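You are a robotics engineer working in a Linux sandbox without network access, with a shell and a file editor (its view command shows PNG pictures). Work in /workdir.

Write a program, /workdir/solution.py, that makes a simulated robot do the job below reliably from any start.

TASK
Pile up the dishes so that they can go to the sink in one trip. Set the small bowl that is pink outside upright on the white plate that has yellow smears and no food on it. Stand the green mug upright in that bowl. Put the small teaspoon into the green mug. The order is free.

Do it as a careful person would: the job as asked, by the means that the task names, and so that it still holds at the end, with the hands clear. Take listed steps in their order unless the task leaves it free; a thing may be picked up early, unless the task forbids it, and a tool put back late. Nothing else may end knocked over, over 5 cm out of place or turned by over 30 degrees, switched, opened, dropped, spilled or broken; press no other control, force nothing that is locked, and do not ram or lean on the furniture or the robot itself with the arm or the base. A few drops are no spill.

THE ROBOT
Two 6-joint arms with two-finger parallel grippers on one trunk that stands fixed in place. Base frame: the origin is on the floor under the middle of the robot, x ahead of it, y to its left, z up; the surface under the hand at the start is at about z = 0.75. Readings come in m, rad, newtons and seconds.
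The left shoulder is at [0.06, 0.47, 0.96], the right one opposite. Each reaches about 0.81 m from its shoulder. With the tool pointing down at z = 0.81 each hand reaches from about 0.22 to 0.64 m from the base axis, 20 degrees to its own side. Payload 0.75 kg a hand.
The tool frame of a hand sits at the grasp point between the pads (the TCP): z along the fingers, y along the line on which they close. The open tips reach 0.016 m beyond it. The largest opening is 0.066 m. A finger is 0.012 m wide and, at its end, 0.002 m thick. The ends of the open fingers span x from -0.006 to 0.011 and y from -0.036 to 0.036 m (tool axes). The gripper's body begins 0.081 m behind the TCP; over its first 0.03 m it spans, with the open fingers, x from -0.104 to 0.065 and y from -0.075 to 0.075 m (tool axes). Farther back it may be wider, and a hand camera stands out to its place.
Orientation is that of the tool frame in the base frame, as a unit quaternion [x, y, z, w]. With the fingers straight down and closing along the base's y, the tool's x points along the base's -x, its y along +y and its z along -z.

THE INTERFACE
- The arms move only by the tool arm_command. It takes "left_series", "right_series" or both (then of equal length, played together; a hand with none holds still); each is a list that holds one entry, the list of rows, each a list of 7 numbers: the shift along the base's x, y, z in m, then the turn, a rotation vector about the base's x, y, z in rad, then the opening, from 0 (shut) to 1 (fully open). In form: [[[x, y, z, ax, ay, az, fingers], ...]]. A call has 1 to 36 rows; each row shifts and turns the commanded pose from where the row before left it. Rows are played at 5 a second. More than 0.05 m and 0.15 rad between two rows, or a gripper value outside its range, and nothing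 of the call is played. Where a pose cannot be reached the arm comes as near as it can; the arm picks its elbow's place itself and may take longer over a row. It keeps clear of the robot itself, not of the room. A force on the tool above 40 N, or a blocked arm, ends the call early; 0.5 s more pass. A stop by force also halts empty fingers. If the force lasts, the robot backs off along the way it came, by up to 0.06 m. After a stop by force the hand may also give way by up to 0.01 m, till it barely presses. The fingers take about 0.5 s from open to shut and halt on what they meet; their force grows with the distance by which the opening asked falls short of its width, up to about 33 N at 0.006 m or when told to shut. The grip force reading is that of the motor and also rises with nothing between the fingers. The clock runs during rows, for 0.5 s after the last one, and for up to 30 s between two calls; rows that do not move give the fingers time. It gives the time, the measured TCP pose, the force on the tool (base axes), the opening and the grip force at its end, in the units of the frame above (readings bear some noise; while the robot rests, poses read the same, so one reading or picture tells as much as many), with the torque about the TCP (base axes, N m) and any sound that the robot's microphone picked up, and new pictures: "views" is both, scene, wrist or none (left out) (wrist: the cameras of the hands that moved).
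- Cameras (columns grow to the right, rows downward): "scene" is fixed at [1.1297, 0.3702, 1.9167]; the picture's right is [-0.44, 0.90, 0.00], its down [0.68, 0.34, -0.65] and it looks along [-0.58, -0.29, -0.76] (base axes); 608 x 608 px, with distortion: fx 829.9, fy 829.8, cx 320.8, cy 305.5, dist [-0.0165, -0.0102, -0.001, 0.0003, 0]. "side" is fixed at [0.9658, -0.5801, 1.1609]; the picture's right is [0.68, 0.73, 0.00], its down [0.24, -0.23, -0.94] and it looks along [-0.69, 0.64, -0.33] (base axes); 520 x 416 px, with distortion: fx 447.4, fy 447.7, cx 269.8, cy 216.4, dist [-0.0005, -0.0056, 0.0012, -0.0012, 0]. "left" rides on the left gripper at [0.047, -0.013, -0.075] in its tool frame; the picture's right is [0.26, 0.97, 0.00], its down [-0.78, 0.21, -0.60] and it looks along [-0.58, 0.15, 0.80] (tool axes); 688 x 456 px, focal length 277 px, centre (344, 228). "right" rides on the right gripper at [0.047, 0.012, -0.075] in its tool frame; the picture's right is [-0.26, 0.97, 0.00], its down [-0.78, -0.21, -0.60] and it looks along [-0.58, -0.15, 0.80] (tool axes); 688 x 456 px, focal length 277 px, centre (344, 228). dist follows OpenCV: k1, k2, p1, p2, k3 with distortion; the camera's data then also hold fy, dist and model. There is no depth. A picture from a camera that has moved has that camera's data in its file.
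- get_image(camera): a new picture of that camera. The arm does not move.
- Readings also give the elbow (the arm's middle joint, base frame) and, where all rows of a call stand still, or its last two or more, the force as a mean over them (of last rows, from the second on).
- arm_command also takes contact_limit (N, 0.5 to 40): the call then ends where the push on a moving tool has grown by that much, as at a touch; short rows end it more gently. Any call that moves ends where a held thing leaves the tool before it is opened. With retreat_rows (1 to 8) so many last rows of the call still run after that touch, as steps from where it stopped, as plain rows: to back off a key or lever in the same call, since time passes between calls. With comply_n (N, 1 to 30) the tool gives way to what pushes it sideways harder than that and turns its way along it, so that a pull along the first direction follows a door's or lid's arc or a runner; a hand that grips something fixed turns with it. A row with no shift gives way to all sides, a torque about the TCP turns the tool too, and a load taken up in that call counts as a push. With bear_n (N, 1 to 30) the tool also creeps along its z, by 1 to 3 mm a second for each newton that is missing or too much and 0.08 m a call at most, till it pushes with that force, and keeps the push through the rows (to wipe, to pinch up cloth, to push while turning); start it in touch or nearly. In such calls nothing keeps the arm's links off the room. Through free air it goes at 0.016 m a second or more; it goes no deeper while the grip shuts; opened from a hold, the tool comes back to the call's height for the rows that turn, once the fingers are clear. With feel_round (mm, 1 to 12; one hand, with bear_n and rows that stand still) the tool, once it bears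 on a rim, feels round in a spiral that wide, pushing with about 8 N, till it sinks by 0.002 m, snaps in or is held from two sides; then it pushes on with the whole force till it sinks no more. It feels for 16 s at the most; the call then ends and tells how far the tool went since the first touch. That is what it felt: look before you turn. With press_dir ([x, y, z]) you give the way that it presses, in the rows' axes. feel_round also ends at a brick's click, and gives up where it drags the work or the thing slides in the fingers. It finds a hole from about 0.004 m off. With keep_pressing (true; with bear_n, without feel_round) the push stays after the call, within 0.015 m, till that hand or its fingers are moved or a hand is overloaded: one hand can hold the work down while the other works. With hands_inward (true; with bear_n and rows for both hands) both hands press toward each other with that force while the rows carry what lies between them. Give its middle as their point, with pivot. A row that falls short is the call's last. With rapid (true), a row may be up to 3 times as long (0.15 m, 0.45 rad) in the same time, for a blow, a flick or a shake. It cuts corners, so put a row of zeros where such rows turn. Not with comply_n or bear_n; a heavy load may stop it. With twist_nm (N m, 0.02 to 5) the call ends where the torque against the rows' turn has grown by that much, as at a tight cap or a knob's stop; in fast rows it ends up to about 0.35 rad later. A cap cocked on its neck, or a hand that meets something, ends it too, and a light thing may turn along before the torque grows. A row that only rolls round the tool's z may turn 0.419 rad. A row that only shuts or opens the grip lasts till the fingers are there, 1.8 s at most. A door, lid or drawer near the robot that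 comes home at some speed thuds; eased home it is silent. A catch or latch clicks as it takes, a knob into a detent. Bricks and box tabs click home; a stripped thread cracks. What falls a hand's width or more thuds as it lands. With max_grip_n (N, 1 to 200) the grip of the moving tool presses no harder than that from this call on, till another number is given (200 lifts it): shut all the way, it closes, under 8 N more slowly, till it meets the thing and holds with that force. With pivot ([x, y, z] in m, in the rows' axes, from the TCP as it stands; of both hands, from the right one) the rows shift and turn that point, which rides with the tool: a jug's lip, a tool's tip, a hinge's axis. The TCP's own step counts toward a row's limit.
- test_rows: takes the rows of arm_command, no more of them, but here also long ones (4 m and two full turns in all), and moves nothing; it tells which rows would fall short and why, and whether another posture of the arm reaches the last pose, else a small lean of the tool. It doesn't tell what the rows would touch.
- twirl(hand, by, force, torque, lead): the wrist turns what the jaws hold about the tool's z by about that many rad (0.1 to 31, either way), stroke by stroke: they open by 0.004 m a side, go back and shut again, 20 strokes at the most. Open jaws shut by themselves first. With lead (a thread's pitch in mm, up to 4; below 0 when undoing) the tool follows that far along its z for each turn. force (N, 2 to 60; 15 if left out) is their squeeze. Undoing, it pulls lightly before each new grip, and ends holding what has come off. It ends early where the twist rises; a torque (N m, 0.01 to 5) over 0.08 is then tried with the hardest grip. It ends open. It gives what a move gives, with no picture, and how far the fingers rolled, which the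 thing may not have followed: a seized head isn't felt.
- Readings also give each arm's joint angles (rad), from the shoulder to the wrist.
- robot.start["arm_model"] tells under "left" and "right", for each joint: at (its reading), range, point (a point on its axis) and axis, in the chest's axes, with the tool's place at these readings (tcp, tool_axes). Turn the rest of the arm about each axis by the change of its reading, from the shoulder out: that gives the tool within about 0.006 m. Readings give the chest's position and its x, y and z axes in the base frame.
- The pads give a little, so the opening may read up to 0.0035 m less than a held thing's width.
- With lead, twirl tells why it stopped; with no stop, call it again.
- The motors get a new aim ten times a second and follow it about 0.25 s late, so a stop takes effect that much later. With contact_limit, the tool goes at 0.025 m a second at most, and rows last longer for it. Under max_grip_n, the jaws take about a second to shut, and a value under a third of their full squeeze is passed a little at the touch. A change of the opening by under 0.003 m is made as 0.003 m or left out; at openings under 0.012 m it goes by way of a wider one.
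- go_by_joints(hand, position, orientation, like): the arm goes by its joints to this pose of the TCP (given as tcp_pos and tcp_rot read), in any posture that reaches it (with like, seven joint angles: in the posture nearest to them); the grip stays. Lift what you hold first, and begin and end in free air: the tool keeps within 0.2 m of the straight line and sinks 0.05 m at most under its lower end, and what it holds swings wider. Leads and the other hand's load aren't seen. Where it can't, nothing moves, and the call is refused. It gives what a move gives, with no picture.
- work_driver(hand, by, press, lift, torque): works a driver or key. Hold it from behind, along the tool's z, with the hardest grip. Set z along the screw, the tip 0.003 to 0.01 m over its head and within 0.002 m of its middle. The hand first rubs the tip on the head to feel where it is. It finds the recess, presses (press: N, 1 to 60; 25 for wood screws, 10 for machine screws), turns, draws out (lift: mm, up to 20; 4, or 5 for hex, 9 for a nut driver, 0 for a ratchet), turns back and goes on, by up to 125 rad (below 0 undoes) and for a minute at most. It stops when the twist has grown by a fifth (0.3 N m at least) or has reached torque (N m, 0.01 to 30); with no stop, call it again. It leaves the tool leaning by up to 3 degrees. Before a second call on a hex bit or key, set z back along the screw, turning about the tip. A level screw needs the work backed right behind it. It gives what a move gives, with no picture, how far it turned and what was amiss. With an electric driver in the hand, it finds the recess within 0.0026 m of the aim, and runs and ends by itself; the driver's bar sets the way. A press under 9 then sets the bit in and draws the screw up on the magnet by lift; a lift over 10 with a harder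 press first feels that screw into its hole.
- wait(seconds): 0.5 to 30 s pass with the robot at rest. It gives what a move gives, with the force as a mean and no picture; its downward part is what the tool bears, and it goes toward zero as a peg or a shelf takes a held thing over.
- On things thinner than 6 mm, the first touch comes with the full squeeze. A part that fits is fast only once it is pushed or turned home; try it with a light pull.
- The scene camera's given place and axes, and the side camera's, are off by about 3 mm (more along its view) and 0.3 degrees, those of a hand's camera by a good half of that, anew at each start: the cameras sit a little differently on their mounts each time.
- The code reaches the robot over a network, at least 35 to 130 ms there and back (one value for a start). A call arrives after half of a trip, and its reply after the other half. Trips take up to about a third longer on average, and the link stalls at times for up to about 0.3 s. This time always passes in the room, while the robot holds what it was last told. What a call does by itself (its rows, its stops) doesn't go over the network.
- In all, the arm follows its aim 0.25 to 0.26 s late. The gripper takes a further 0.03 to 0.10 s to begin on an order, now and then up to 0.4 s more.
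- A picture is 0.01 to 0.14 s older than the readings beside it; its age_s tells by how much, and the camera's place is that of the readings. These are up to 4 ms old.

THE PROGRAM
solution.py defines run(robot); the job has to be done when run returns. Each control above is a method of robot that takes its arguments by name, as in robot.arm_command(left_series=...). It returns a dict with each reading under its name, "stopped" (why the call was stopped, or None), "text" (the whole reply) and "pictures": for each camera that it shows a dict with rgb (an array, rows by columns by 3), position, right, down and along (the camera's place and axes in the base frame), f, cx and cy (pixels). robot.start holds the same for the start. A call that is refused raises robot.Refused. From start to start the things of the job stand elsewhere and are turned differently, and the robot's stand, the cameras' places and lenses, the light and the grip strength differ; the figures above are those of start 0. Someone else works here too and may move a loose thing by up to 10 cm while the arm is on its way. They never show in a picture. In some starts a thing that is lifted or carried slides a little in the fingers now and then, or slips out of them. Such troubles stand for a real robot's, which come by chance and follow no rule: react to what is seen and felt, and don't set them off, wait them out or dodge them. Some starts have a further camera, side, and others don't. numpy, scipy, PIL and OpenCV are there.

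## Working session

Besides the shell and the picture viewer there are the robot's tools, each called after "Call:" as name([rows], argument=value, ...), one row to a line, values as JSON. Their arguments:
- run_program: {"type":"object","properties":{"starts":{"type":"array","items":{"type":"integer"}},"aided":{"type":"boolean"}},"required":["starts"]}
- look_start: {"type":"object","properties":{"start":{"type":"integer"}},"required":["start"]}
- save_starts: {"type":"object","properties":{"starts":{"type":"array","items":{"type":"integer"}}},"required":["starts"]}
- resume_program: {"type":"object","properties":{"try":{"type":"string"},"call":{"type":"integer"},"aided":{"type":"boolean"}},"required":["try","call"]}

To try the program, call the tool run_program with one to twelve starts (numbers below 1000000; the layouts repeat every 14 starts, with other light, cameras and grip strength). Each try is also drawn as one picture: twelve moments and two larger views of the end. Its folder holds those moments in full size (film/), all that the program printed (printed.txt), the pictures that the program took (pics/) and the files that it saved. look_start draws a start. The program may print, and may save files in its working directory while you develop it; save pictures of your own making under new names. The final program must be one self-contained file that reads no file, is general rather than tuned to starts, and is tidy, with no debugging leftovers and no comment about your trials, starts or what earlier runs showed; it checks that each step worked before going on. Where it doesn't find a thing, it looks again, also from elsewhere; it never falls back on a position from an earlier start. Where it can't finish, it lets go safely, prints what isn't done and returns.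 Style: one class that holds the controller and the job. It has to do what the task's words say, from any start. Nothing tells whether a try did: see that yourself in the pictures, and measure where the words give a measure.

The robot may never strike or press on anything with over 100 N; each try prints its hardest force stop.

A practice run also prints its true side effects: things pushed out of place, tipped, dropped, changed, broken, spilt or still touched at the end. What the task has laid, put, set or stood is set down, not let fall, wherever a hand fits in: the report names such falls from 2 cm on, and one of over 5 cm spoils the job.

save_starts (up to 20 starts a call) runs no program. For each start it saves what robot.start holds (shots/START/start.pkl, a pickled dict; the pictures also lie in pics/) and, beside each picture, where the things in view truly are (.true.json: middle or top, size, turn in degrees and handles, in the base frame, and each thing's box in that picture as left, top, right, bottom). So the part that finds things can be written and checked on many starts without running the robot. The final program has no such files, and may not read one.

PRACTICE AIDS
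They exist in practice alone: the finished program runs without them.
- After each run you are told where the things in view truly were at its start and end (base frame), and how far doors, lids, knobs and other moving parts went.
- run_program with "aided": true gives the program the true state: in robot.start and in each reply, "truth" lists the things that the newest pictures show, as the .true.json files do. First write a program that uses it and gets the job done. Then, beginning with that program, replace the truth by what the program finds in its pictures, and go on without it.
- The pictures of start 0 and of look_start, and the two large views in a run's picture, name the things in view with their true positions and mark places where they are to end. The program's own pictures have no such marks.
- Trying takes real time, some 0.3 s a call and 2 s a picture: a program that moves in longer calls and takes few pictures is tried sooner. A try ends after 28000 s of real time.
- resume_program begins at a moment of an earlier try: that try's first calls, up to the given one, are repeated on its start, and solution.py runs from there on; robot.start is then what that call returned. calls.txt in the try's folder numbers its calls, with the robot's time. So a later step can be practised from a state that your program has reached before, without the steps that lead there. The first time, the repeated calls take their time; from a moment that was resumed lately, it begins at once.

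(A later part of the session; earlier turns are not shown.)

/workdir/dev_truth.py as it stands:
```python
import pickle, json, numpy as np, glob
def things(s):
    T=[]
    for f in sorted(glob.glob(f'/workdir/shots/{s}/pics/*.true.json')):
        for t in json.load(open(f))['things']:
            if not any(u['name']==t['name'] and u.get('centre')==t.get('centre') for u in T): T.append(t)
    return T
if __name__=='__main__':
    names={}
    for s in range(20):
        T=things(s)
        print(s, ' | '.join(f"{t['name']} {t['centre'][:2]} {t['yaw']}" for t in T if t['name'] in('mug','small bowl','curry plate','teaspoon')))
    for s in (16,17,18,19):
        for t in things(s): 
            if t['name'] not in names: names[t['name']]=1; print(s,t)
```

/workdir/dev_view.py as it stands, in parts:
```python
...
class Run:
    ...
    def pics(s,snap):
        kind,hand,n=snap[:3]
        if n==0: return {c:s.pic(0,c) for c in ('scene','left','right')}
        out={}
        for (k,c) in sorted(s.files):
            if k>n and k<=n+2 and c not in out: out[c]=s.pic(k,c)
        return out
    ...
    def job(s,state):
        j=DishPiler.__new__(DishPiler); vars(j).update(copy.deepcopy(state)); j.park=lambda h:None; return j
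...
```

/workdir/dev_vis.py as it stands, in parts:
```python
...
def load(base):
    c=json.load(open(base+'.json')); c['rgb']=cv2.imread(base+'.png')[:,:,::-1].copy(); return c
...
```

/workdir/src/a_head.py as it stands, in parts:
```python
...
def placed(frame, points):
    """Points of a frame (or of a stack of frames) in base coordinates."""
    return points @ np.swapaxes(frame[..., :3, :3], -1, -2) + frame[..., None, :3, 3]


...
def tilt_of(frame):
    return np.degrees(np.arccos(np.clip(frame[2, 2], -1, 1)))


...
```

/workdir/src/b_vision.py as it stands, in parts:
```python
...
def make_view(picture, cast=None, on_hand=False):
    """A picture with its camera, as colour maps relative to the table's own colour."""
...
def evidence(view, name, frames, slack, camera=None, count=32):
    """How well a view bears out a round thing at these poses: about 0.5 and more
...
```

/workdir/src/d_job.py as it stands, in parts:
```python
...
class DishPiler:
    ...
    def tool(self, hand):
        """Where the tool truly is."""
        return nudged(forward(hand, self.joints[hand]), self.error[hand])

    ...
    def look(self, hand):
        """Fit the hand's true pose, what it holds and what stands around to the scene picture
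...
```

Call:
run_program(starts=[330,331,332,333,334,335,336,337,338,339,340,341])

```text
start 330: the program ran to its end; ended at 229 s after 149 calls; force stops 0; side effects: none; picture: runs/078_start330/film.png
truly, at the start (base frame, m): small bowl middle [0.278, 0.146, 0.781], turned 94.0 degrees; curry plate middle [0.34, -0.224, 0.764], turned -120.0 degrees; mug middle [0.648, -0.099, 0.797], turned -139.0 degrees; teaspoon middle [0.621, -0.366, 0.757], turned -176.0 degrees; tumbler middle [0.53, 0.245, 0.796], turned -90.0 degrees; toothpick holder middle [0.279, -0.411, 0.764], turned -46.0 degrees; mug middle [0.665, 0.225, 0.797], turned 110.0 degrees; holder cap middle [0.255, -0.434, 0.764], turned -49.0 degrees
truly, at the end (base frame, m): small bowl middle [0.341, -0.218, 0.786], turned 81.0 degrees; curry plate middle [0.34, -0.224, 0.764], turned -120.0 degrees; mug middle [0.34, -0.225, 0.822], turned -88.0 degrees; teaspoon middle [0.327, -0.196, 0.844], turned -48.0 degrees; jug lid middle [0.482, -0.652, 0.97], turned 28.0 degrees; holder cap middle [0.255, -0.434, 0.764], turned -49.0 degrees; toothpick holder middle [0.279, -0.411, 0.764], turned -46.0 degrees; water jug middle [0.46, -0.664, 0.859], turned 28.0 degrees; yoghurt plate middle [0.296, -0.755, 0.764], turned -15.0 degrees

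start 331: the program ran to its end; ended at 177 s after 115 calls; force stops 0; side effects: none; picture: runs/078_start331/film.png
truly, at the start (base frame, m): small bowl middle [0.328, 0.2, 0.781], turned -44.0 degrees; curry plate middle [0.303, -0.177, 0.764], turned -85.0 degrees; mug middle [0.566, 0.007, 0.797], turned 92.0 degrees; teaspoon middle [0.56, -0.215, 0.757], turned 66.0 degrees; tumbler middle [0.53, 0.295, 0.796], turned -90.0 degrees; toothpick holder middle [0.279, -0.361, 0.764], turned -46.0 degrees; holder cap middle [0.255, -0.384, 0.764], turned -49.0 degrees; mug middle [0.665, 0.275, 0.797], turned 110.0 degrees
truly, at the end (base frame, m): small bowl middle [0.312, -0.186, 0.786], turned 65.0 degrees; curry plate middle [0.303, -0.177, 0.764], turned -85.0 degrees; mug middle [0.309, -0.178, 0.821], turned 118.0 degrees; teaspoon middle [0.331, -0.208, 0.841], turned 135.0 degrees; jug lid middle [0.482, -0.602, 0.97], turned 28.0 degrees; holder cap middle [0.255, -0.384, 0.764], turned -49.0 degrees; toothpick holder middle [0.279, -0.361, 0.764], turned -46.0 degrees; water jug middle [0.46, -0.614, 0.859], turned 28.0 degrees; yoghurt plate middle [0.296, -0.705, 0.764], turned -15.0 degrees; jug lid middle [0.551, -0.77, 0.997], turned 2.0 degrees

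start 332: the program ran to its end; ended at 184 s after 123 calls; force stops 0; side effects: none; picture: runs/078_start332/film.png
truly, at the start (base frame, m): small bowl middle [0.278, -0.033, 0.781], turned 31.0 degrees; curry plate middle [0.342, -0.304, 0.764], turned 53.0 degrees; mug middle [0.524, -0.231, 0.797], turned -90.0 degrees; teaspoon middle [0.616, -0.245, 0.757], turned 98.0 degrees; tumbler middle [0.53, 0.145, 0.796], turned -90.0 degrees; toothpick holder middle [0.278, -0.511, 0.764], turned -46.0 degrees; bread crumb middle [0.598, -0.003, 0.752], turned 60.0 degrees; holder cap middle [0.254, -0.534, 0.764], turned -49.0 degrees; bread crumb middle [0.61, 0.0, 0.752], turned -90.0 degrees
truly, at the end (base frame, m): small bowl middle [0.34, -0.291, 0.786], turned -6.0 degrees; curry plate middle [0.342, -0.304, 0.764], turned 53.0 degrees; mug middle [0.341, -0.298, 0.821], turned -86.0 degrees; teaspoon middle [0.334, -0.267, 0.845], turned -28.0 degrees; toothpick holder middle [0.278, -0.511, 0.764], turned -46.0 degrees; holder cap middle [0.254, -0.534, 0.764], turned -49.0 degrees; jug lid middle [0.482, -0.752, 0.97], turned 28.0 degrees; water jug middle [0.46, -0.764, 0.859], turned 28.0 degrees

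start 333: the program ran to its end; ended at 178 s after 108 calls; force stops 0; side effects: none; picture: runs/078_start333/film.png
truly, at the start (base frame, m): small bowl middle [0.422, 0.145, 0.781], turned 34.0 degrees; curry plate middle [0.301, -0.099, 0.764], turned 79.0 degrees; mug middle [0.643, 0.088, 0.797], turned -134.0 degrees; teaspoon middle [0.529, -0.125, 0.757], turned 50.0 degrees; toothpick holder middle [0.279, -0.261, 0.764], turned -46.0 degrees; holder cap middle [0.254, -0.284, 0.764], turned -49.0 degrees; tumbler middle [0.53, 0.395, 0.796], turned -90.0 degrees
truly, at the end (base frame, m): small bowl middle [0.303, -0.103, 0.786], turned 49.0 degrees; curry plate middle [0.301, -0.099, 0.764], turned 79.0 degrees; mug middle [0.294, -0.103, 0.821], turned 178.0 degrees; teaspoon middle [0.324, -0.116, 0.841], turned 167.0 degrees; jug lid middle [0.482, -0.502, 0.97], turned 28.0 degrees; water jug middle [0.46, -0.514, 0.859], turned 28.0 degrees; yoghurt plate middle [0.296, -0.605, 0.764], turned -15.0 degrees; jug lid middle [0.551, -0.67, 0.997], turned 2.0 degrees; holder cap middle [0.254, -0.284, 0.764], turned -49.0 degrees; toothpick holder middle [0.279, -0.261, 0.764], turned -46.0 degrees; water jug middle [0.529, -0.671, 0.869], turned 2.0 degrees; tumbler middle [0.53, 0.395, 0.796], turned -90.0 degrees

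start 334: the program ran to its end; ended at 162 s after 112 calls; force stops 0; side effects: none; picture: runs/078_start334/film.png
truly, at the start (base frame, m): small bowl middle [0.432, 0.154, 0.781], turned 103.0 degrees; curry plate middle [0.291, -0.086, 0.764], turned -72.0 degrees; mug middle [0.517, -0.064, 0.797], turned -84.0 degrees; teaspoon middle [0.653, -0.121, 0.757], turned -19.0 degrees; toothpick holder middle [0.279, -0.311, 0.764], turned -46.0 degrees; holder cap middle [0.255, -0.334, 0.764], turned -49.0 degrees; tumbler middle [0.53, 0.345, 0.796], turned -90.0 degrees; jug lid middle [0.482, -0.552, 0.97], turned 28.0 degrees
truly, at the end (base frame, m): small bowl middle [0.29, -0.083, 0.786], turned 53.0 degrees; curry plate middle [0.291, -0.086, 0.764], turned -72.0 degrees; mug middle [0.292, -0.093, 0.821], turned -88.0 degrees; teaspoon middle [0.291, -0.057, 0.843], turned -58.0 degrees; jug lid middle [0.482, -0.552, 0.97], turned 28.0 degrees; water jug middle [0.46, -0.564, 0.859], turned 28.0 degrees; holder cap middle [0.255, -0.334, 0.764], turned -49.0 degrees; toothpick holder middle [0.279, -0.311, 0.764], turned -46.0 degrees; yoghurt plate middle [0.296, -0.655, 0.764], turned -15.0 degrees; jug lid middle [0.551, -0.72, 0.997], turned 2.0 degrees; tumbler middle [0.53, 0.345, 0.796], turned -90.0 degrees

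start 335: the program ran to its end; ended at 226 s after 153 calls; force stops 0; side effects: none; picture: runs/078_start335/film.png
truly, at the start (base frame, m): small bowl middle [0.342, 0.226, 0.781], turned 90.0 degrees; curry plate middle [0.335, -0.065, 0.764], turned -178.0 degrees; mug middle [0.58, 0.105, 0.797], turned -122.0 degrees; teaspoon middle [0.625, -0.204, 0.757], turned -177.0 degrees; tumbler middle [0.53, 0.345, 0.796], turned -90.0 degrees; toothpick holder middle [0.279, -0.311, 0.764], turned -46.0 degrees; holder cap middle [0.254, -0.334, 0.764], turned -49.0 degrees; mug middle [0.665, 0.325, 0.797], turned 110.0 degrees
truly, at the end (base frame, m): small bowl middle [0.335, -0.065, 0.786], turned 71.0 degrees; curry plate middle [0.335, -0.065, 0.764], turned -178.0 degrees; mug middle [0.327, -0.066, 0.821], turned -166.0 degrees; teaspoon middle [0.361, -0.061, 0.843], turned -177.0 degrees; jug lid middle [0.482, -0.552, 0.97], turned 28.0 degrees; water jug middle [0.46, -0.564, 0.859], turned 28.0 degrees; holder cap middle [0.254, -0.334, 0.764], turned -49.0 degrees; toothpick holder middle [0.279, -0.311, 0.764], turned -46.0 degrees; yoghurt plate middle [0.296, -0.655, 0.764], turned -15.0 degrees; jug lid middle [0.551, -0.72, 0.997], turned 2.0 degrees; tumbler middle [0.53, 0.345, 0.796], turned -90.0 degrees

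start 336: the program ran to its end; ended at 276 s after 186 calls; force stops 0; side effects: none; picture: runs/078_start336/film.png
truly, at the start (base frame, m): small bowl middle [0.427, 0.224, 0.781], turned -115.0 degrees; curry plate middle [0.292, -0.047, 0.764], turned 93.0 degrees; mug middle [0.492, 0.008, 0.797], turned -168.0 degrees; teaspoon middle [0.644, -0.107, 0.757], turned -123.0 degrees; toothpick holder middle [0.279, -0.261, 0.764], turned -46.0 degrees; holder cap middle [0.254, -0.284, 0.764], turned -49.0 degrees; tumbler middle [0.53, 0.395, 0.796], turned -90.0 degrees
truly, at the end (base frame, m): small bowl middle [0.289, -0.051, 0.786], turned -77.0 degrees; curry plate middle [0.292, -0.047, 0.764], turned 93.0 degrees; mug middle [0.28, -0.053, 0.821], turned -179.0 degrees; teaspoon middle [0.319, -0.057, 0.849], turned 147.0 degrees; jug lid middle [0.482, -0.502, 0.97], turned 28.0 degrees; water jug middle [0.46, -0.514, 0.859], turned 28.0 degrees; yoghurt plate middle [0.296, -0.605, 0.764], turned -15.0 degrees; jug lid middle [0.551, -0.67, 0.997], turned 2.0 degrees; holder cap middle [0.254, -0.284, 0.764], turned -49.0 degrees; toothpick holder middle [0.279, -0.261, 0.764], turned -46.0 degrees; tumbler middle [0.53, 0.395, 0.796], turned -90.0 degrees; water jug middle [0.529, -0.671, 0.869], turned 2.0 degrees
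Trouble: the fingers did not shut on the spoon as they should

start 337: the program ran to its end; ended at 174 s after 113 calls; force stops 0; side effects: none; picture: runs/078_start337/film.png
truly, at the start (base frame, m): small bowl middle [0.316, 0.138, 0.781], turned -136.0 degrees; curry plate middle [0.348, -0.159, 0.764], turned -64.0 degrees; mug middle [0.606, -0.073, 0.797], turned -130.0 degrees; teaspoon middle [0.613, -0.237, 0.757], turned -27.0 degrees; toothpick holder middle [0.279, -0.361, 0.764], turned -46.0 degrees; holder cap middle [0.255, -0.384, 0.764], turned -49.0 degrees
truly, at the end (base frame, m): small bowl middle [0.353, -0.152, 0.786], turned -139.0 degrees; curry plate middle [0.348, -0.159, 0.764], turned -64.0 degrees; mug middle [0.351, -0.159, 0.821], turned -103.0 degrees; teaspoon middle [0.353, -0.123, 0.845], turned -56.0 degrees; jug lid middle [0.482, -0.602, 0.97], turned 28.0 degrees; holder cap middle [0.255, -0.384, 0.764], turned -49.0 degrees; toothpick holder middle [0.279, -0.361, 0.764], turned -46.0 degrees; water jug middle [0.46, -0.614, 0.859], turned 28.0 degrees; yoghurt plate middle [0.296, -0.705, 0.764], turned -15.0 degrees; jug lid middle [0.551, -0.77, 0.997], turned 2.0 degrees

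start 338: the program ran to its end; ended at 239 s after 157 calls; force stops 0; side effects: none; picture: runs/078_start338/film.png
truly, at the start (base frame, m): small bowl middle [0.35, 0.037, 0.781], turned 40.0 degrees; curry plate middle [0.296, -0.202, 0.764], turned 100.0 degrees; mug middle [0.467, 0.056, 0.797], turned 86.0 degrees; teaspoon middle [0.617, -0.111, 0.757], turned -156.0 degrees; toothpick holder middle [0.229, -0.361, 0.764], turned -46.0 degrees; holder cap middle [0.204, -0.384, 0.764], turned -49.0 degrees; tumbler middle [0.48, 0.295, 0.796], turned -90.0 degrees; bread crumb middle [0.56, 0.15, 0.752], turned -90.0 degrees; bread crumb middle [0.567, 0.161, 0.752], turned 10.0 degrees
truly, at the end (base frame, m): small bowl middle [0.295, -0.2, 0.786], turned 42.0 degrees; curry plate middle [0.296, -0.202, 0.764], turned 100.0 degrees; mug middle [0.294, -0.189, 0.821], turned 104.0 degrees; teaspoon middle [0.316, -0.22, 0.843], turned 144.0 degrees; jug lid middle [0.432, -0.602, 0.97], turned 28.0 degrees; water jug middle [0.41, -0.614, 0.859], turned 28.0 degrees; holder cap middle [0.204, -0.384, 0.764], turned -49.0 degrees; toothpick holder middle [0.229, -0.361, 0.764], turned -46.0 degrees; jug lid middle [0.501, -0.77, 0.997], turned 2.0 degrees; yoghurt plate middle [0.246, -0.705, 0.764], turned -15.0 degrees; tumbler middle [0.48, 0.295, 0.796], turned -90.0 degrees; water jug middle [0.479, -0.771, 0.869], turned 2.0 degrees

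start 339: the program ran to its end; ended at 280 s after 197 calls; force stops 0; side effects: none; picture: runs/078_start339/film.png
truly, at the start (base frame, m): small bowl middle [0.277, 0.179, 0.781], turned -153.0 degrees; curry plate middle [0.366, -0.136, 0.764], turned 12.0 degrees; mug middle [0.504, 0.168, 0.797], turned 166.0 degrees; teaspoon middle [0.636, -0.207, 0.757], turned -174.0 degrees; tumbler middle [0.53, 0.345, 0.796], turned -90.0 degrees; toothpick holder middle [0.279, -0.311, 0.764], turned -46.0 degrees; mug middle [0.665, 0.325, 0.797], turned 110.0 degrees; holder cap middle [0.254, -0.334, 0.764], turned -49.0 degrees
truly, at the end (base frame, m): small bowl middle [0.368, -0.132, 0.786], turned -150.0 degrees; curry plate middle [0.366, -0.136, 0.764], turned 12.0 degrees; mug middle [0.364, -0.124, 0.821], turned 120.0 degrees; teaspoon middle [0.369, -0.128, 0.841], turned -77.0 degrees; jug lid middle [0.482, -0.552, 0.97], turned 28.0 degrees; water jug middle [0.46, -0.564, 0.859], turned 28.0 degrees; holder cap middle [0.254, -0.334, 0.764], turned -49.0 degrees; toothpick holder middle [0.279, -0.311, 0.764], turned -46.0 degrees; yoghurt plate middle [0.296, -0.655, 0.764], turned -15.0 degrees; jug lid middle [0.551, -0.72, 0.997], turned 2.0 degrees; tumbler middle [0.53, 0.345, 0.796], turned -90.0 degrees

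start 340: the program ran to its end; ended at 301 s after 193 calls; force stops 0; side effects: none; picture: runs/078_start340/film.png
truly, at the start (base frame, m): small bowl middle [0.412, 0.218, 0.781], turned 51.0 degrees; curry plate middle [0.35, -0.026, 0.764], turned 2.0 degrees; mug middle [0.589, 0.112, 0.797], turned -91.0 degrees; teaspoon middle [0.541, -0.087, 0.757], turned -175.0 degrees; tumbler middle [0.53, 0.395, 0.796], turned -90.0 degrees; toothpick holder middle [0.279, -0.261, 0.764], turned -46.0 degrees; holder cap middle [0.255, -0.284, 0.764], turned -49.0 degrees; bread crumb middle [0.61, 0.25, 0.752], turned -90.0 degrees; mug middle [0.665, 0.375, 0.797], turned 110.0 degrees
truly, at the end (base frame, m): small bowl middle [0.344, -0.032, 0.786], turned 21.0 degrees; curry plate middle [0.35, -0.026, 0.764], turned 2.0 degrees; mug middle [0.339, -0.04, 0.821], turned -122.0 degrees; teaspoon middle [0.331, -0.009, 0.841], turned -4.0 degrees; jug lid middle [0.482, -0.502, 0.97], turned 28.0 degrees; water jug middle [0.46, -0.514, 0.859], turned 28.0 degrees; yoghurt plate middle [0.296, -0.605, 0.764], turned -15.0 degrees; jug lid middle [0.551, -0.67, 0.997], turned 2.0 degrees; holder cap middle [0.255, -0.284, 0.764], turned -49.0 degrees; toothpick holder middle [0.279, -0.261, 0.764], turned -46.0 degrees; tumbler middle [0.53, 0.395, 0.796], turned -90.0 degrees; water jug middle [0.529, -0.671, 0.869], turned 2.0 degrees

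start 341: the program ran to its end; ended at 207 s after 143 calls; force stops 0; side effects: none; picture: runs/078_start341/film.png
truly, at the start (base frame, m): small bowl middle [0.389, 0.251, 0.781], turned 11.0 degrees; curry plate middle [0.382, -0.108, 0.764], turned -100.0 degrees; mug middle [0.454, 0.084, 0.797], turned -3.0 degrees; teaspoon middle [0.619, -0.108, 0.757], turned 7.0 degrees; toothpick holder middle [0.279, -0.311, 0.764], turned -46.0 degrees; holder cap middle [0.255, -0.334, 0.764], turned -49.0 degrees; tumbler middle [0.53, 0.345, 0.796], turned -90.0 degrees
truly, at the end (base frame, m): small bowl middle [0.384, -0.113, 0.786], turned -61.0 degrees; curry plate middle [0.382, -0.108, 0.764], turned -100.0 degrees; mug middle [0.393, -0.108, 0.821], turned 32.0 degrees; teaspoon middle [0.374, -0.099, 0.843], turned -72.0 degrees; jug lid middle [0.482, -0.552, 0.97], turned 28.0 degrees; water jug middle [0.46, -0.564, 0.859], turned 28.0 degrees; holder cap middle [0.255, -0.334, 0.764], turned -49.0 degrees; toothpick holder middle [0.279, -0.311, 0.764], turned -46.0 degrees; yoghurt plate middle [0.296, -0.655, 0.764], turned -15.0 degrees; jug lid middle [0.551, -0.72, 0.997], turned 2.0 degrees; tumbler middle [0.53, 0.345, 0.796], turned -90.0 degrees; water jug middle [0.529, -0.721, 0.869], turned 2.0 degrees
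Trouble: the left arm was stopped: stopped in row 16 (left hand): the held thing left the tool; the commanded pose is now the measured one
```

```bash
cd /workdir && cat dev_end.py && python dev_end.py 078 && ls runs/078_start341 runs/078_start341/film && cat runs/078_start341/printed.txt
```

```text
import sys,glob,cv2,numpy as np,json,re
tiles=[]
for R in sorted(glob.glob(f'runs/{sys.argv[1]}_*')):
    f=sorted(glob.glob(R+'/pics/*_scene.png'))[-1]
    w=sorted(glob.glob(R+'/pics/*_left.png')+glob.glob(R+'/pics/*_right.png'))[-1]
    im=cv2.imread(f); b,g,r=im.astype(int).transpose(2,0,1)
    m=cv2.morphologyEx(((g-np.maximum(r,b))>18).astype(np.uint8),cv2.MORPH_OPEN,np.ones((3,3)))
    n,l,st,c=cv2.connectedComponentsWithStats(m); k=1+st[1:,4].argmax(); x,y=c[k].astype(int)
    im=cv2.copyMakeBorder(im,90,90,90,90,0)[y+10:y+170,x+10:x+170]
    t=np.hstack([cv2.resize(im,(240,240),interpolation=cv2.INTER_CUBIC),cv2.resize(cv2.imread(w)[:,116:572],(240,240),interpolation=cv2.INTER_AREA)])
    cv2.putText(t,R.split('start')[1],(4,18),0,.6,(0,255,255),2); tiles.append(t)
while len(tiles)%3: tiles.append(0*tiles[0])
cv2.imwrite('viz/a.png',np.vstack([np.hstack(tiles[i:i+3]) for i in range(0,len(tiles),3)]))
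runs/078_start341:
calls.txt
film
film.png
pics
printed.txt
solution.py

runs/078_start341/film:
00_0s.png
01_13s.png
02_36s.png
03_49s.png
04_60s.png
05_76s.png
06_99s.png
07_116s.png
08_138s.png
09_163s.png
10_194s.png
11_207s.png
Trouble: the left arm was stopped: stopped in row 16 (left hand): the held thing left the tool; the commanded pose is now the measured one
```

View /workdir/viz/a.png

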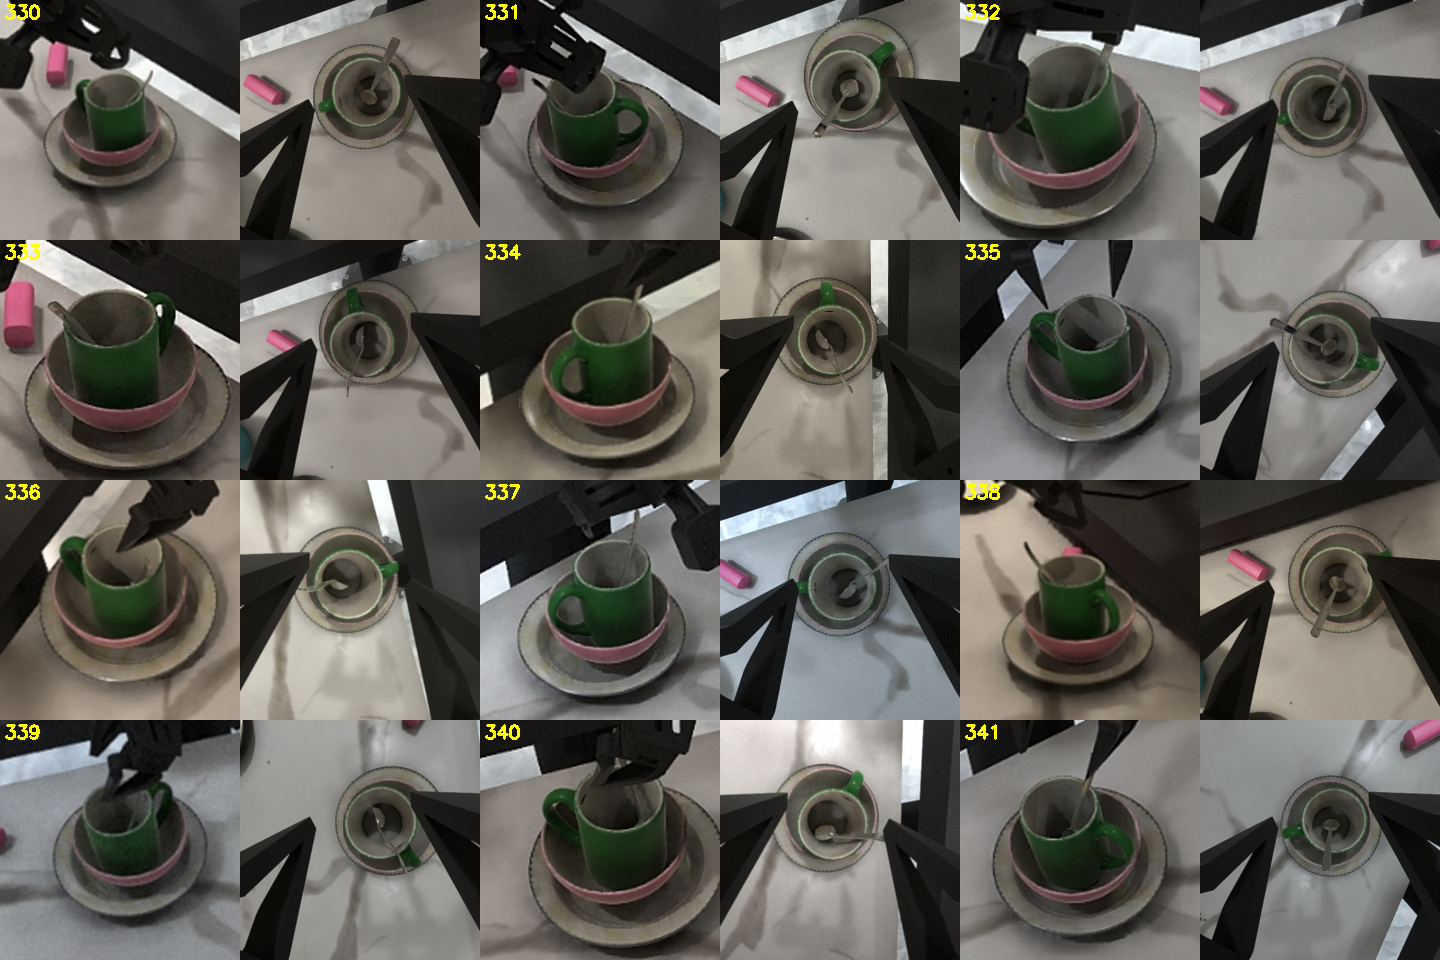

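View /workdir/runs/078_start341/film.png

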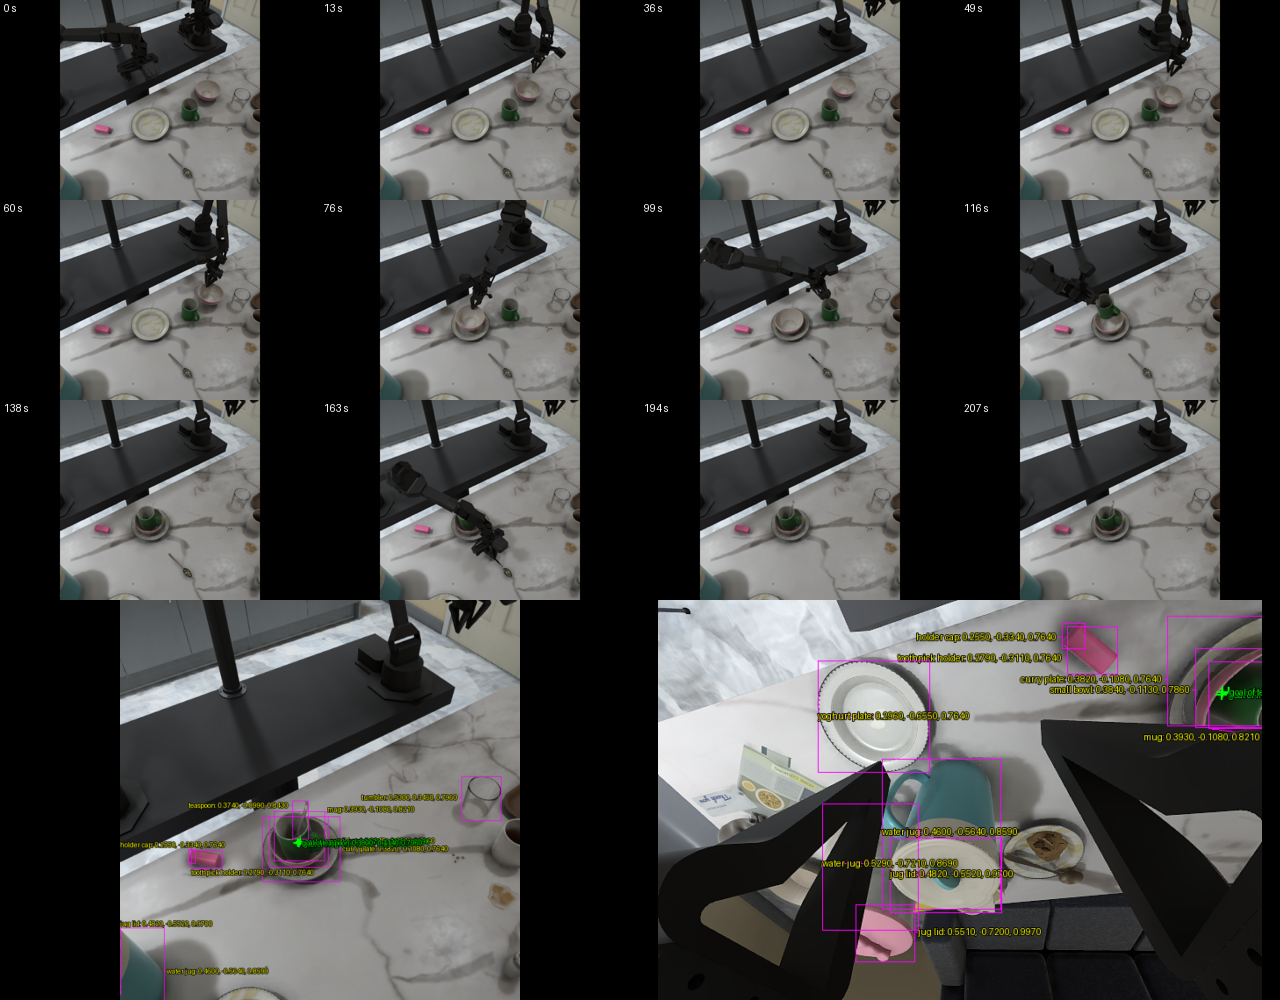

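```bash
cd /workdir && cat dev_view.py && cat src/z_dev.py && cat chk.sh && ls runs | tail -40 | tr '\n' ' '
```

```text
from dev_lib import *
from PIL import Image
import copy
class Run:
    def __init__(s,tag):
        s.dir=glob.glob(f'/workdir/runs/{tag}*')[0]; s.log,s.snaps=pickle.load(open(s.dir+'/log.pkl','rb'))
        s.files={}; 
        nums={c:sorted(glob.glob(f'{s.dir}/pics/*_{c}.png')) for c in ('scene','left','right','side')}
        for n,name,kw,rep in s.log:
            for c in rep['pictures']: s.files[n,c]=nums[c].pop(0)
        s.looks=[x for x in s.snaps if x[0] in('look','survey')]
    def pic(s,n,c):
        rep=[e for e in s.log if e[0]==n][0][3]
        return dict(rep['pictures'][c],rgb=np.array(Image.open(s.files[n,c]).convert('RGB')))
    def pics(s,snap):
        kind,hand,n=snap[:3]
        if n==0: return {c:s.pic(0,c) for c in ('scene','left','right')}
        out={}
        for (k,c) in sorted(s.files):
            if k>n and k<=n+2 and c not in out: out[c]=s.pic(k,c)
        return out
    def find(s,n): return min(s.looks,key=lambda x:abs(x[2]+(2 if x[0]=='look' else 1)-n))
    def job(s,state):
        j=DishPiler.__new__(DishPiler); vars(j).update(copy.deepcopy(state)); j.park=lambda h:None; return j
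def draw(v,rgb,things,camera=None,scale=1):
    camera=v.camera if camera is None else camera
    im=cv2.resize(np.ascontiguousarray(rgb[:,:,::-1]),None,fx=scale,fy=scale,interpolation=cv2.INTER_CUBIC)
    for n,f in things.items():
        if n=='spoon': P=spoon_points(SPOON[:,0],(-1,1))
        else:
            P=outline(v,n,f,camera,40)[0]
            if n=='mug': P=np.r_[P,np.insert(HANDLE,1,0.0,axis=1)]
        for u in project(v,placed(f,P),camera):
            if abs(u).max()<3000: cv2.circle(im,tuple(int(round(a)) for a in (u+0.5)*scale-0.5),1,(255,255,0),-1)
    return im
def panel(R,snap,state=None,gain=1.0):
    kind,hand,n,before,after,truth=snap; st=state or after; P=R.pics(snap); j=R.job(st)
    v=make_view(P['scene']); im=draw(v,P['scene']['rgb'],j.things,scale=1.5)
    c=project(v,(j.tool(hand)[:3,3] if hand else j.things.get('plate',pose((0.4,0,0.8)))[:3,3]+(0.08,0,0.03))[None])[0]*1.5
    a=cv2.getRectSubPix(im,(342,342),(float(c[0]),float(c[1])))
    if hand:
        w=make_view(P[hand]); cam=j.tool(hand)@np.linalg.inv(forward(hand,j.joints[hand]))@w.camera
        b=draw(w,P[hand]['rgb'],j.things,cam,0.75)
    else: b=cv2.resize(P['scene']['rgb'][133:,:,::-1],(516,342))
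    out=np.hstack([a,b]); out=np.clip(out*gain,0,255).astype(np.uint8); cv2.putText(out,str(n+(2 if hand else 1)),(4,18),0,0.6,(0,255,255),2); return out
def sheet(ims,cols,path='viz/a.png'):
    while len(ims)%cols: ims.append(np.zeros_like(ims[0]))
    cv2.imwrite(path,np.vstack([np.hstack(ims[i:i+cols]) for i in range(0,len(ims),cols)]))
if __name__=='__main__':
    R=Run(sys.argv[1]); sheet([panel(R,R.find(int(n)),gain=1.25) for n in sys.argv[2:]],2)


# ---- dev tail
import copy as _copy, pickle as _pickle, traceback as _tb, time as _time
np.set_printoptions(precision=3, suppress=True, linewidth=200)
_NM = {'curry plate': 'plate', 'small bowl': 'bowl', 'mug': 'mug', 'teaspoon': 'spoon'}


class _Spy:
    def __init__(s, robot):
        s.r = robot; s.start = robot.start; s.Refused = robot.Refused; s.n = 0; s.log = []; s.truth = {}; s.inhand = None; s.last = robot.start
        s.keep('start', {}, robot.start)

    def keep(s, name, kw, rep):
        small = {k: v for k, v in rep.items() if k != 'pictures'}
        small['pictures'] = {c: {k: v for k, v in p.items() if k != 'rgb'} for c, p in (rep.get('pictures') or {}).items()}
        s.log.append((s.n, name, kw, small)); s.last = rep if "clock" in rep else s.last
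        T = rep.get('truth')
        if isinstance(T, dict): T = T.get('things')
        for t in T or []:
            if t['name'] in _NM and not (t['name'] == 'mug' and abs(t['yaw'] - 110) < 0.2 and t['centre'][0] > 0.6): s.truth[_NM[t['name']]] = t
        if rep.get('stopped'): print(s.n, 'STOPPED', rep['stopped'][:70])
        job = getattr(s, 'job', None) if 'job' in vars(s) else None
        if job and job.held and 'clock' in rep and job.held.name in s.truth:
            h, t = job.held.hand, s.truth[job.held.name]
            job.take_readings(rep); tool = job.tool(h)
            c = (np.array(t['centre']) - tool[:3, 3]) @ tool[:3, :3] * 1000
            now = np.r_[c, job.gap[h] * 4000]
            if s.inhand is None or s.inhand[0] is not job.held: s.inhand = (job.held, now)
            if np.abs(now - s.inhand[1]).max() > 7: print(s.n, 'SLIDE', job.held.name, np.round(now - s.inhand[1])[:3], 'g%.4f T%d z%.3f' % (job.gap[h], t['tilt'], t['centre'][2]))
            s.inhand = (job.held, now)

    def __getattr__(s, name):
        def call(**kw):
            s.n += 1
            rep = getattr(s.r, name)(**kw); s.keep(name, kw, rep); return rep
        return call


class _Dev(DishPiler):
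    snaps = []

    def state(self):
        return _copy.deepcopy({k: v for k, v in vars(self).items() if k not in ('robot', 'plan', 'backdrop', 'bare_table')})

    def show(self, tag):
        out = []
        for n, f in self.things.items():
            t = self.robot.truth.get(n)
            held = self.held and self.held.name == n
            if held or tag == 'SURVEY' or n == getattr(self, 'now', None):
                s = '%s%s (%.3f %.3f %.3f t%.0f)' % (n[0], '*' if held else '', *f[:3, 3], tilt_of(f))
                if t:
                    c = placed(f, np.array([{'plate': (0, 0, .014), 'bowl': (0, 0, .031), 'mug': (.019, 0, .0475), 'spoon': (0, 0, .007)}[n]]))[0]
                    s += '[%.0f %.0f %.0f T%d]' % (*(1000 * (c - t['centre'])), t['tilt'])
                out.append(s)
        print(self.robot.n, '%.0fs' % self.robot.last['clock'], tag, ' '.join(out))

    def look(self, hand):
        before, n = self.state(), self.robot.n
        seen = super().look(hand)
        if self.held: self.things[self.held.name] = self.tool(hand) @ self.held.pose
        self.snaps.append(('look', hand, n, before, self.state(), dict(self.robot.truth)))
        self.show('look %s S:%s W:%s e%s r%s g%.4f' % (hand[0], ''.join(sorted(x[0] for x in seen.names)), '',
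                  np.round(self.error[hand][:3] * 1000).astype(int).tolist(), np.round(np.degrees(self.error[hand][3:]), 1).tolist(), self.gap[hand]))
        return seen

    def survey(self):
        for hand in HANDS:
            self.park(hand)
        before, n = self.state(), self.robot.n
        out = super().survey()
        self.snaps.append(('survey', None, n, before, self.state(), dict(self.robot.truth)))
        self.show('SURVEY')
        return out

    def sight(self, hand, name, height_known=False):
        before, n = self.state(), self.robot.n
        try:
            super().sight(hand, name, height_known)
        finally:
            if name == 'spoon':
                self.snaps.append(('sight', hand, n, before, self.state(), dict(self.robot.truth)))
                self.show('sight z%.3f' % self.tool(hand)[2, 3])

    def undone(self):
        out = super().undone(); print('UNDONE', out); return out

    def plan(self, name, aside=False):
        p = super().plan(name, aside); self.now = name
        if p.way == 'push': print('PLAN push', p.hand, '%.2f' % p.cost, p.tools[0, :3, 3], p.tools[-1, :3, 3], p.tools[0, :3, 2]); return p
        print('PLAN', name, p.hand, '%.2f' % p.cost, p.way, 'elbow %.2f' % self.solve(p.hand, self.things[name] @ p.take)[2], 'tilt %.0f %.0f' % (180 - tilt_of(self.things[name] @ p.hold), 180 - tilt_of(p.goal @ p.hold)), 'along %.0f skew %.0f' % (1000 * placed(p.hold, 0.016 * UP[None])[0, 0], np.degrees(turn_between(p.hold, p.take)[2])) if name == 'spoon' else '')
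        return p

    def land(self, hand, expected, beyond):
        n = self.robot.n
        out = super().land(hand, expected, beyond)
        print(self.robot.n, 'land', np.round([1000 * (e[3][hand + '_tcp_pos'][2] + self.error[hand][2] - expected) for e in self.robot.log if e[0] >= n and 'clock' in e[3]], 1))
        return out

    def settle(self, hand, goal, tolerance=0.003):
        n = self.robot.n; e0 = np.linalg.norm(goal[:3, 3] - self.tool(hand)[:3, 3])
        super().settle(hand, goal, tolerance)
        self.snaps.append(('settle', e0, self.robot.n - n, np.linalg.norm(goal[:3, 3] - self.tool(hand)[:3, 3]), tolerance))


_Job = _Dev


def run(robot):
    spy = _Spy(robot); t0 = _time.time()
    try:
        spy.job = _Job(spy); spy.job.run()
    except Exception:
        print(_tb.format_exc()[-900:])
    print('.\n' * 0 + ' ' * 2600); print('TILTS', {k[0]: v['tilt'] for k, v in spy.truth.items()})
    print('END calls', spy.n, 'clock', spy.last['clock'], 'cpu %.0f' % _time.process_time())
    _pickle.dump((spy.log, _Dev.snaps), open('log.pkl', 'wb'))
#!/bin/sh
# troubles, stops and shortfalls of a run
cd /workdir
grep -H -E "Trouble|STOPPED|Not done|Traceback" runs/$1_*/printed.txt | sed 's/runs.//; s/.printed.txt//' | cut -c1-150
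python - $1 <<'P'
import pickle,glob,re,sys
for f in sorted(glob.glob(f'runs/{sys.argv[1]}_*/log.pkl')):
    log,snaps=pickle.load(open(f,'rb'))
    hits=[(n,k[:5],re.sub(r'row \d+:? ?','',v)[:70]) for n,name,kw,rep in log for k,v in rep.items() if 'out of reach' in k]
    if hits: print(f[5:-8],len(hits),hits[:2])
P
067_start280 067_start281 067_start282 067_start283 067_start284 067_start285 067_start286 067_start287 067_start288 067_start289 067_start290 068_start283 069_start283 070_start283 071_start283 072_start283 073_start283 074_start283 075_start283 075_start297 075_start299 075_start301 075_start303 075_start311 075_start317 075_start325 076_start299 077_start299 078_start330 078_start331 078_start332 078_start333 078_start334 078_start335 078_start336 078_start337 078_start338 078_start339 078_start340 078_start341 
```

```bash
cd /workdir && cat dev_lib.py | head -30; cat > dev_sl1.py <<'P'
from dev_view import *
import os
OFF={'plate': (0, 0, .014), 'bowl': (0, 0, .031), 'mug': (.019, 0, .0475)}
rows=[]
for d in sorted(glob.glob('runs/0[4-7]*_start*')):
    if not os.path.exists(d+'/log.pkl'): continue
    try: log,snaps=pickle.load(open(d+'/log.pkl','rb'))
    except Exception as e: continue
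    for s in snaps:
        if s[0]!='look': continue
        _,hand,n,before,after,truth=s
        h=after.get('held')
        if not h or h.name not in OFF or h.name not in truth: continue
        c=placed(after['things'][h.name],np.array([OFF[h.name]]))[0]
        e=1000*(c-truth[h.name]['centre'])
        rows.append((d[5:],n,h.name,*e,tilt_of(after['things'][h.name]),truth[h.name]['tilt']))
print(len(rows))
for name in ('bowl','mug'):
    E=np.array([r[3:6] for r in rows if r[2]==name]); print(name,len(E),np.percentile(E,[1,5,50,95,99],axis=0).round(1).T)
for r in rows:
    if abs(r[5])>9: print(r[0],r[1],r[2],np.round(r[3:]))
P
python dev_sl1.py | tail -80
```

```text
import os,sys,time,pickle,glob,json
exec(''.join(open(f).read() for f in sorted(glob.glob('/workdir/src/[a-d]_*.py'))))
from dev_truth import things
np.set_printoptions(precision=3,suppress=True,linewidth=200)
767
bowl 335 [[-11.6  -5.7   1.4   9.8  12.3]
 [-10.   -6.6   0.8   9.5  14.2]
 [-10.   -8.1  -3.    1.9  11.4]]
mug 432 [[-11.4  -7.5   0.6  11.3  15.1]
 [-13.5  -8.    0.8  11.2  15.3]
 [ -5.9  -3.5   0.3   4.6   9.6]]
045_start220 15 bowl [-14.  18. -10.   2.   4.]
045_start220 20 bowl [-13.  11. -10.   3.   8.]
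046_start223 27 bowl [  6.   2. -10.   1.   4.]
047_start231 15 bowl [-4. 10. -9.  4.  1.]
047_start95 20 bowl [ 5. -6. -9.  0.  5.]
061_start214 80 mug [-3. 15. 10.  4.  5.]
061_start214 83 mug [-3. 14. 10.  0.  2.]
061_start214 86 mug [-3. 14. 10.  0.  2.]
061_start214 101 mug [-3. 13. 10.  5.  6.]
061_start214 108 mug [-2. 13.  9.  0.  2.]
061_start214 122 mug [-2. 13. 10.  2.  1.]
061_start214 128 mug [-2. 13. 10.  1.  2.]
061_start214 131 mug [-2. 13. 10.  0.  3.]
065_start260 24 bowl [-0. -5. -9.  4.  6.]
065_start260 29 bowl [-2. -1. -9.  3.  7.]
066_start263 21 bowl [  6.  -1. -12.   2.  11.]
066_start276 17 bowl [ -1.  -0. -11.   3.   3.]
066_start276 22 bowl [ -1.   0. -11.   5.   8.]
066_start277 17 bowl [  3.  -1. -10.   1.   3.]
075_start311 17 bowl [ 9. -4. 13.  1.  1.]
075_start311 20 bowl [ 6. -1. 15.  2.  2.]
075_start311 23 bowl [ 7. -0. 13.  1.  2.]
075_start311 26 bowl [ 8. -2. 22.  0.  6.]
```

```bash
cd /workdir && sed -n 1,14p runs/075_start311/printed.txt | cut -c1-200; python dev_view.py 075_start311 13 19 22 28
```

```text
5 7s SURVEY m (0.525 0.159 0.750 t0)[2 -4 1 T0] b (0.284 0.172 0.750 t0)[7 -7 0 T0] p (0.373 -0.139 0.750 t0)[7 -3 -0 T0] s (0.640 -0.209 0.750 t0)[4 -2 0 T0]
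UNDONE ['bowl', 'mug', 'spoon']
PLAN bowl left 0.50 direct elbow 2.13 tilt 22 22 
8 13s look l S:bmp W: e[9, -9, -5] r[-0.6, -1.1, -4.6] g0.0501 b (0.283 0.173 0.750 t0)[6 -6 -0 T0]
11 15s look l S:bmp W: e[9, -9, -5] r[-0.6, -1.0, -4.6] g0.0501 b (0.284 0.172 0.750 t0)[7 -7 -0 T0]
15 19s look l S:bmp W: e[8, -9, -5] r[-0.9, -1.0, -4.7] g0.0501 b (0.284 0.172 0.750 t0)[7 -7 0 T0]
19 23s look l S:bmp W: e[8, -9, -6] r[-0.7, -1.5, -4.5] g0.0036 b* (0.278 0.175 0.768 t1)[9 -4 13 T1]
20 SLIDE bowl [-8.  5. -2.] g0.0036 T2 z0.832
22 31s look l S:bmp W: e[10, -4, -5] r[0.0, -1.7, -4.3] g0.0036 b* (0.380 -0.132 0.816 t2)[6 -1 15 T2]
25 33s look l S:bmp W: e[10, -4, -6] r[0.0, -1.8, -4.3] g0.0036 b* (0.374 -0.141 0.818 t1)[7 -0 13 T2]
26 SLIDE bowl [1. 5. 9.] g0.0034 T6 z0.789
28 35s look l S:mp W: e[10, -4, -5] r[0.0, -1.8, -4.3] g0.0034 b* (0.371 -0.141 0.780 t0)[8 -2 22 T6]
34 SLIDE bowl [ 1. -5. -8.] g0.0039 T15 z0.793
36 SLIDE bowl [ 1. -4. -8.] g0.0053 T26 z0.796
```

View /workdir/viz/a.png

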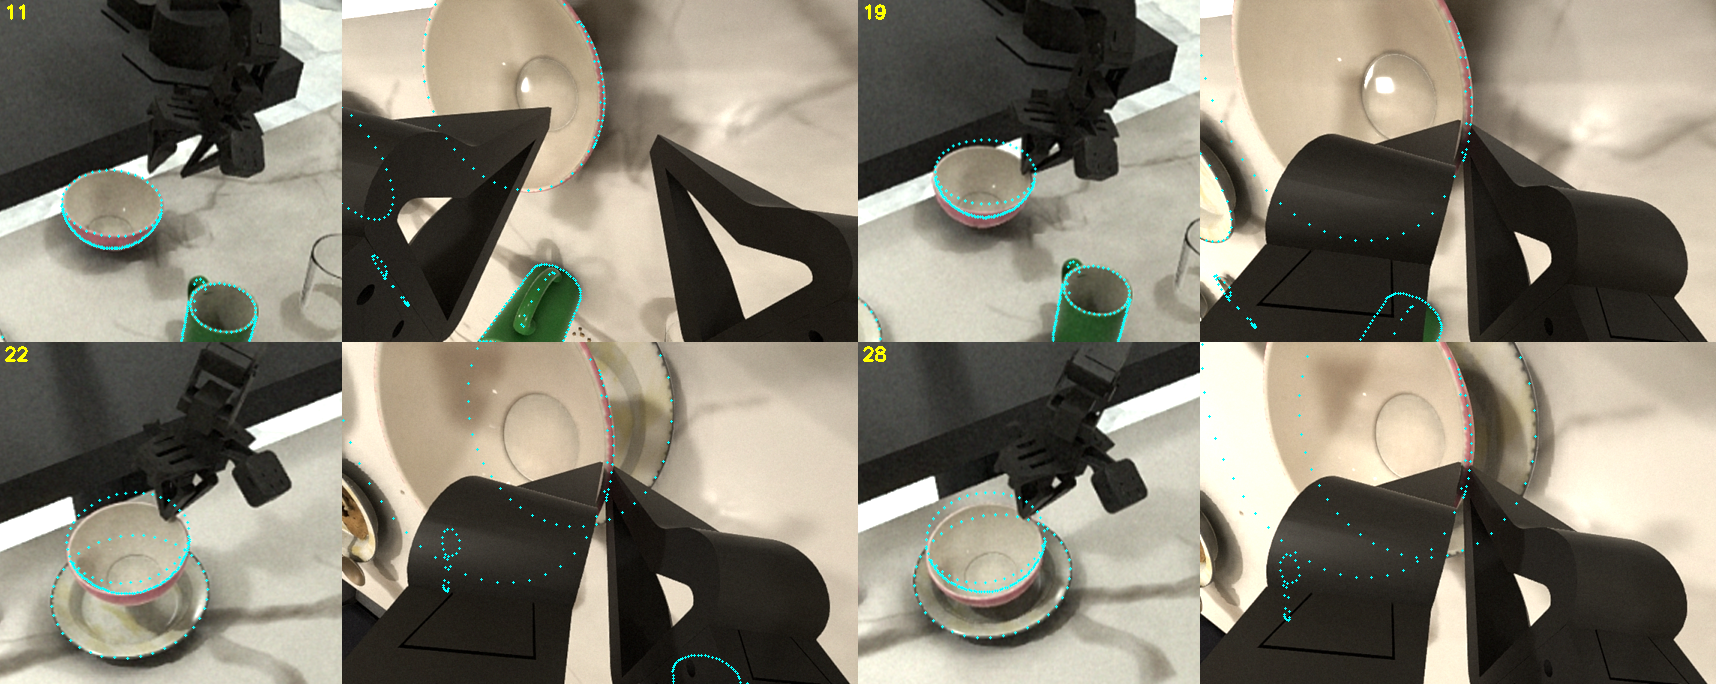

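```bash
cd /workdir && nproc && cat > dev_sl2.py <<'P'
from dev_view import *
import os, multiprocessing as mp
OFF={'bowl': (0, 0, .031), 'mug': (.019, 0, .0475)}
cv2.setNumThreads(1)
def one(d):
    out=[]
    try: R=Run(d[5:])
    except Exception as e: return out
    for s in R.looks:
        if s[0]!='look': continue
        _,hand,n,before,after,truth=s
        h=before.get('held')
        if not h or h.name not in OFF or h.name not in truth: continue
        try:
            P=R.pics(s); j=R.job(before)
            if not hasattr(j,'checks'): continue
            j.robot=SimpleNamespace(get_image=lambda camera:{'pictures':{camera:P[camera]}})
            t=time.process_time(); seen=j.look(hand); t=time.process_time()-t
            f=j.tool(hand)@j.held.pose
            c=placed(f,np.array([OFF[h.name]]))[0]
            e=1000*(c-truth[h.name]['centre'])
            sc=make_view(P['scene'])
            out.append((d[5:],n,h.name,*e,tilt_of(f),truth[h.name]['tilt'],float(evidence(sc,h.name,f,2,count=80)),float(evidence(seen.wrist,h.name,f,3,count=80)),t))
        except Exception as e:
            print(d,n,repr(e))
    return out
if __name__=='__main__':
    ds=[d for d in sorted(glob.glob('runs/0[4-7]*_start*')) if os.path.exists(d+'/log.pkl')]
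    with mp.Pool(int(os.environ.get('J',4))) as p: rows=sum(p.map(one,ds,1),[])
    pickle.dump(rows,open(f'/tmp/sl_{sys.argv[1]}.pkl','wb'))
    for name in ('bowl','mug'):
        E=np.array([r[3:] for r in rows if r[2]==name]); print(name,len(E)); print(np.percentile(np.c_[E[:,:3],E[:,3]-E[:,4],E[:,5:]],[0,1,5,50,95,99,100],axis=0).round(2).T)
P
time OMP_NUM_THREADS=1 OPENBLAS_NUM_THREADS=1 J=$(nproc) python dev_sl2.py base 2>&1 | tail -30
```

```text
2
bowl 335
[[-14.41 -11.57  -5.69   1.31   9.76  12.33  12.91]
 [-13.41 -10.    -6.63   0.81   9.65  14.2   17.62]
 [-11.65 -10.03  -8.05  -3.01   1.72  11.39  21.74]
 [ -8.84  -5.53  -4.38  -1.04   3.85   4.6    5.45]
 [ -0.75  -0.39  -0.01   0.43   0.72   0.75   0.79]
 [  0.     0.02   0.04   0.1    0.32   0.46   0.48]
 [  0.38   0.38   0.39   0.42   0.46   0.47   0.52]]
mug 432
[[-12.99 -10.93  -6.7    1.18  11.5   14.81  28.09]
 [-17.59 -12.97  -8.07   0.76  10.61  15.43  21.14]
 [ -7.9   -6.12  -3.53   0.66   4.67   9.07  10.  ]
 [-10.38  -7.13  -3.17  -0.58   1.17   4.65  10.02]
 [ -0.37  -0.27   0.05   0.45   0.74   0.79   0.87]
 [  0.03   0.08   0.23   0.53   0.69   0.72   0.76]
 [  0.39   0.39   0.4    0.43   0.47   0.5    0.56]]
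real	6m21.488s
user	6m15.738s
sys	0m1.633s
```

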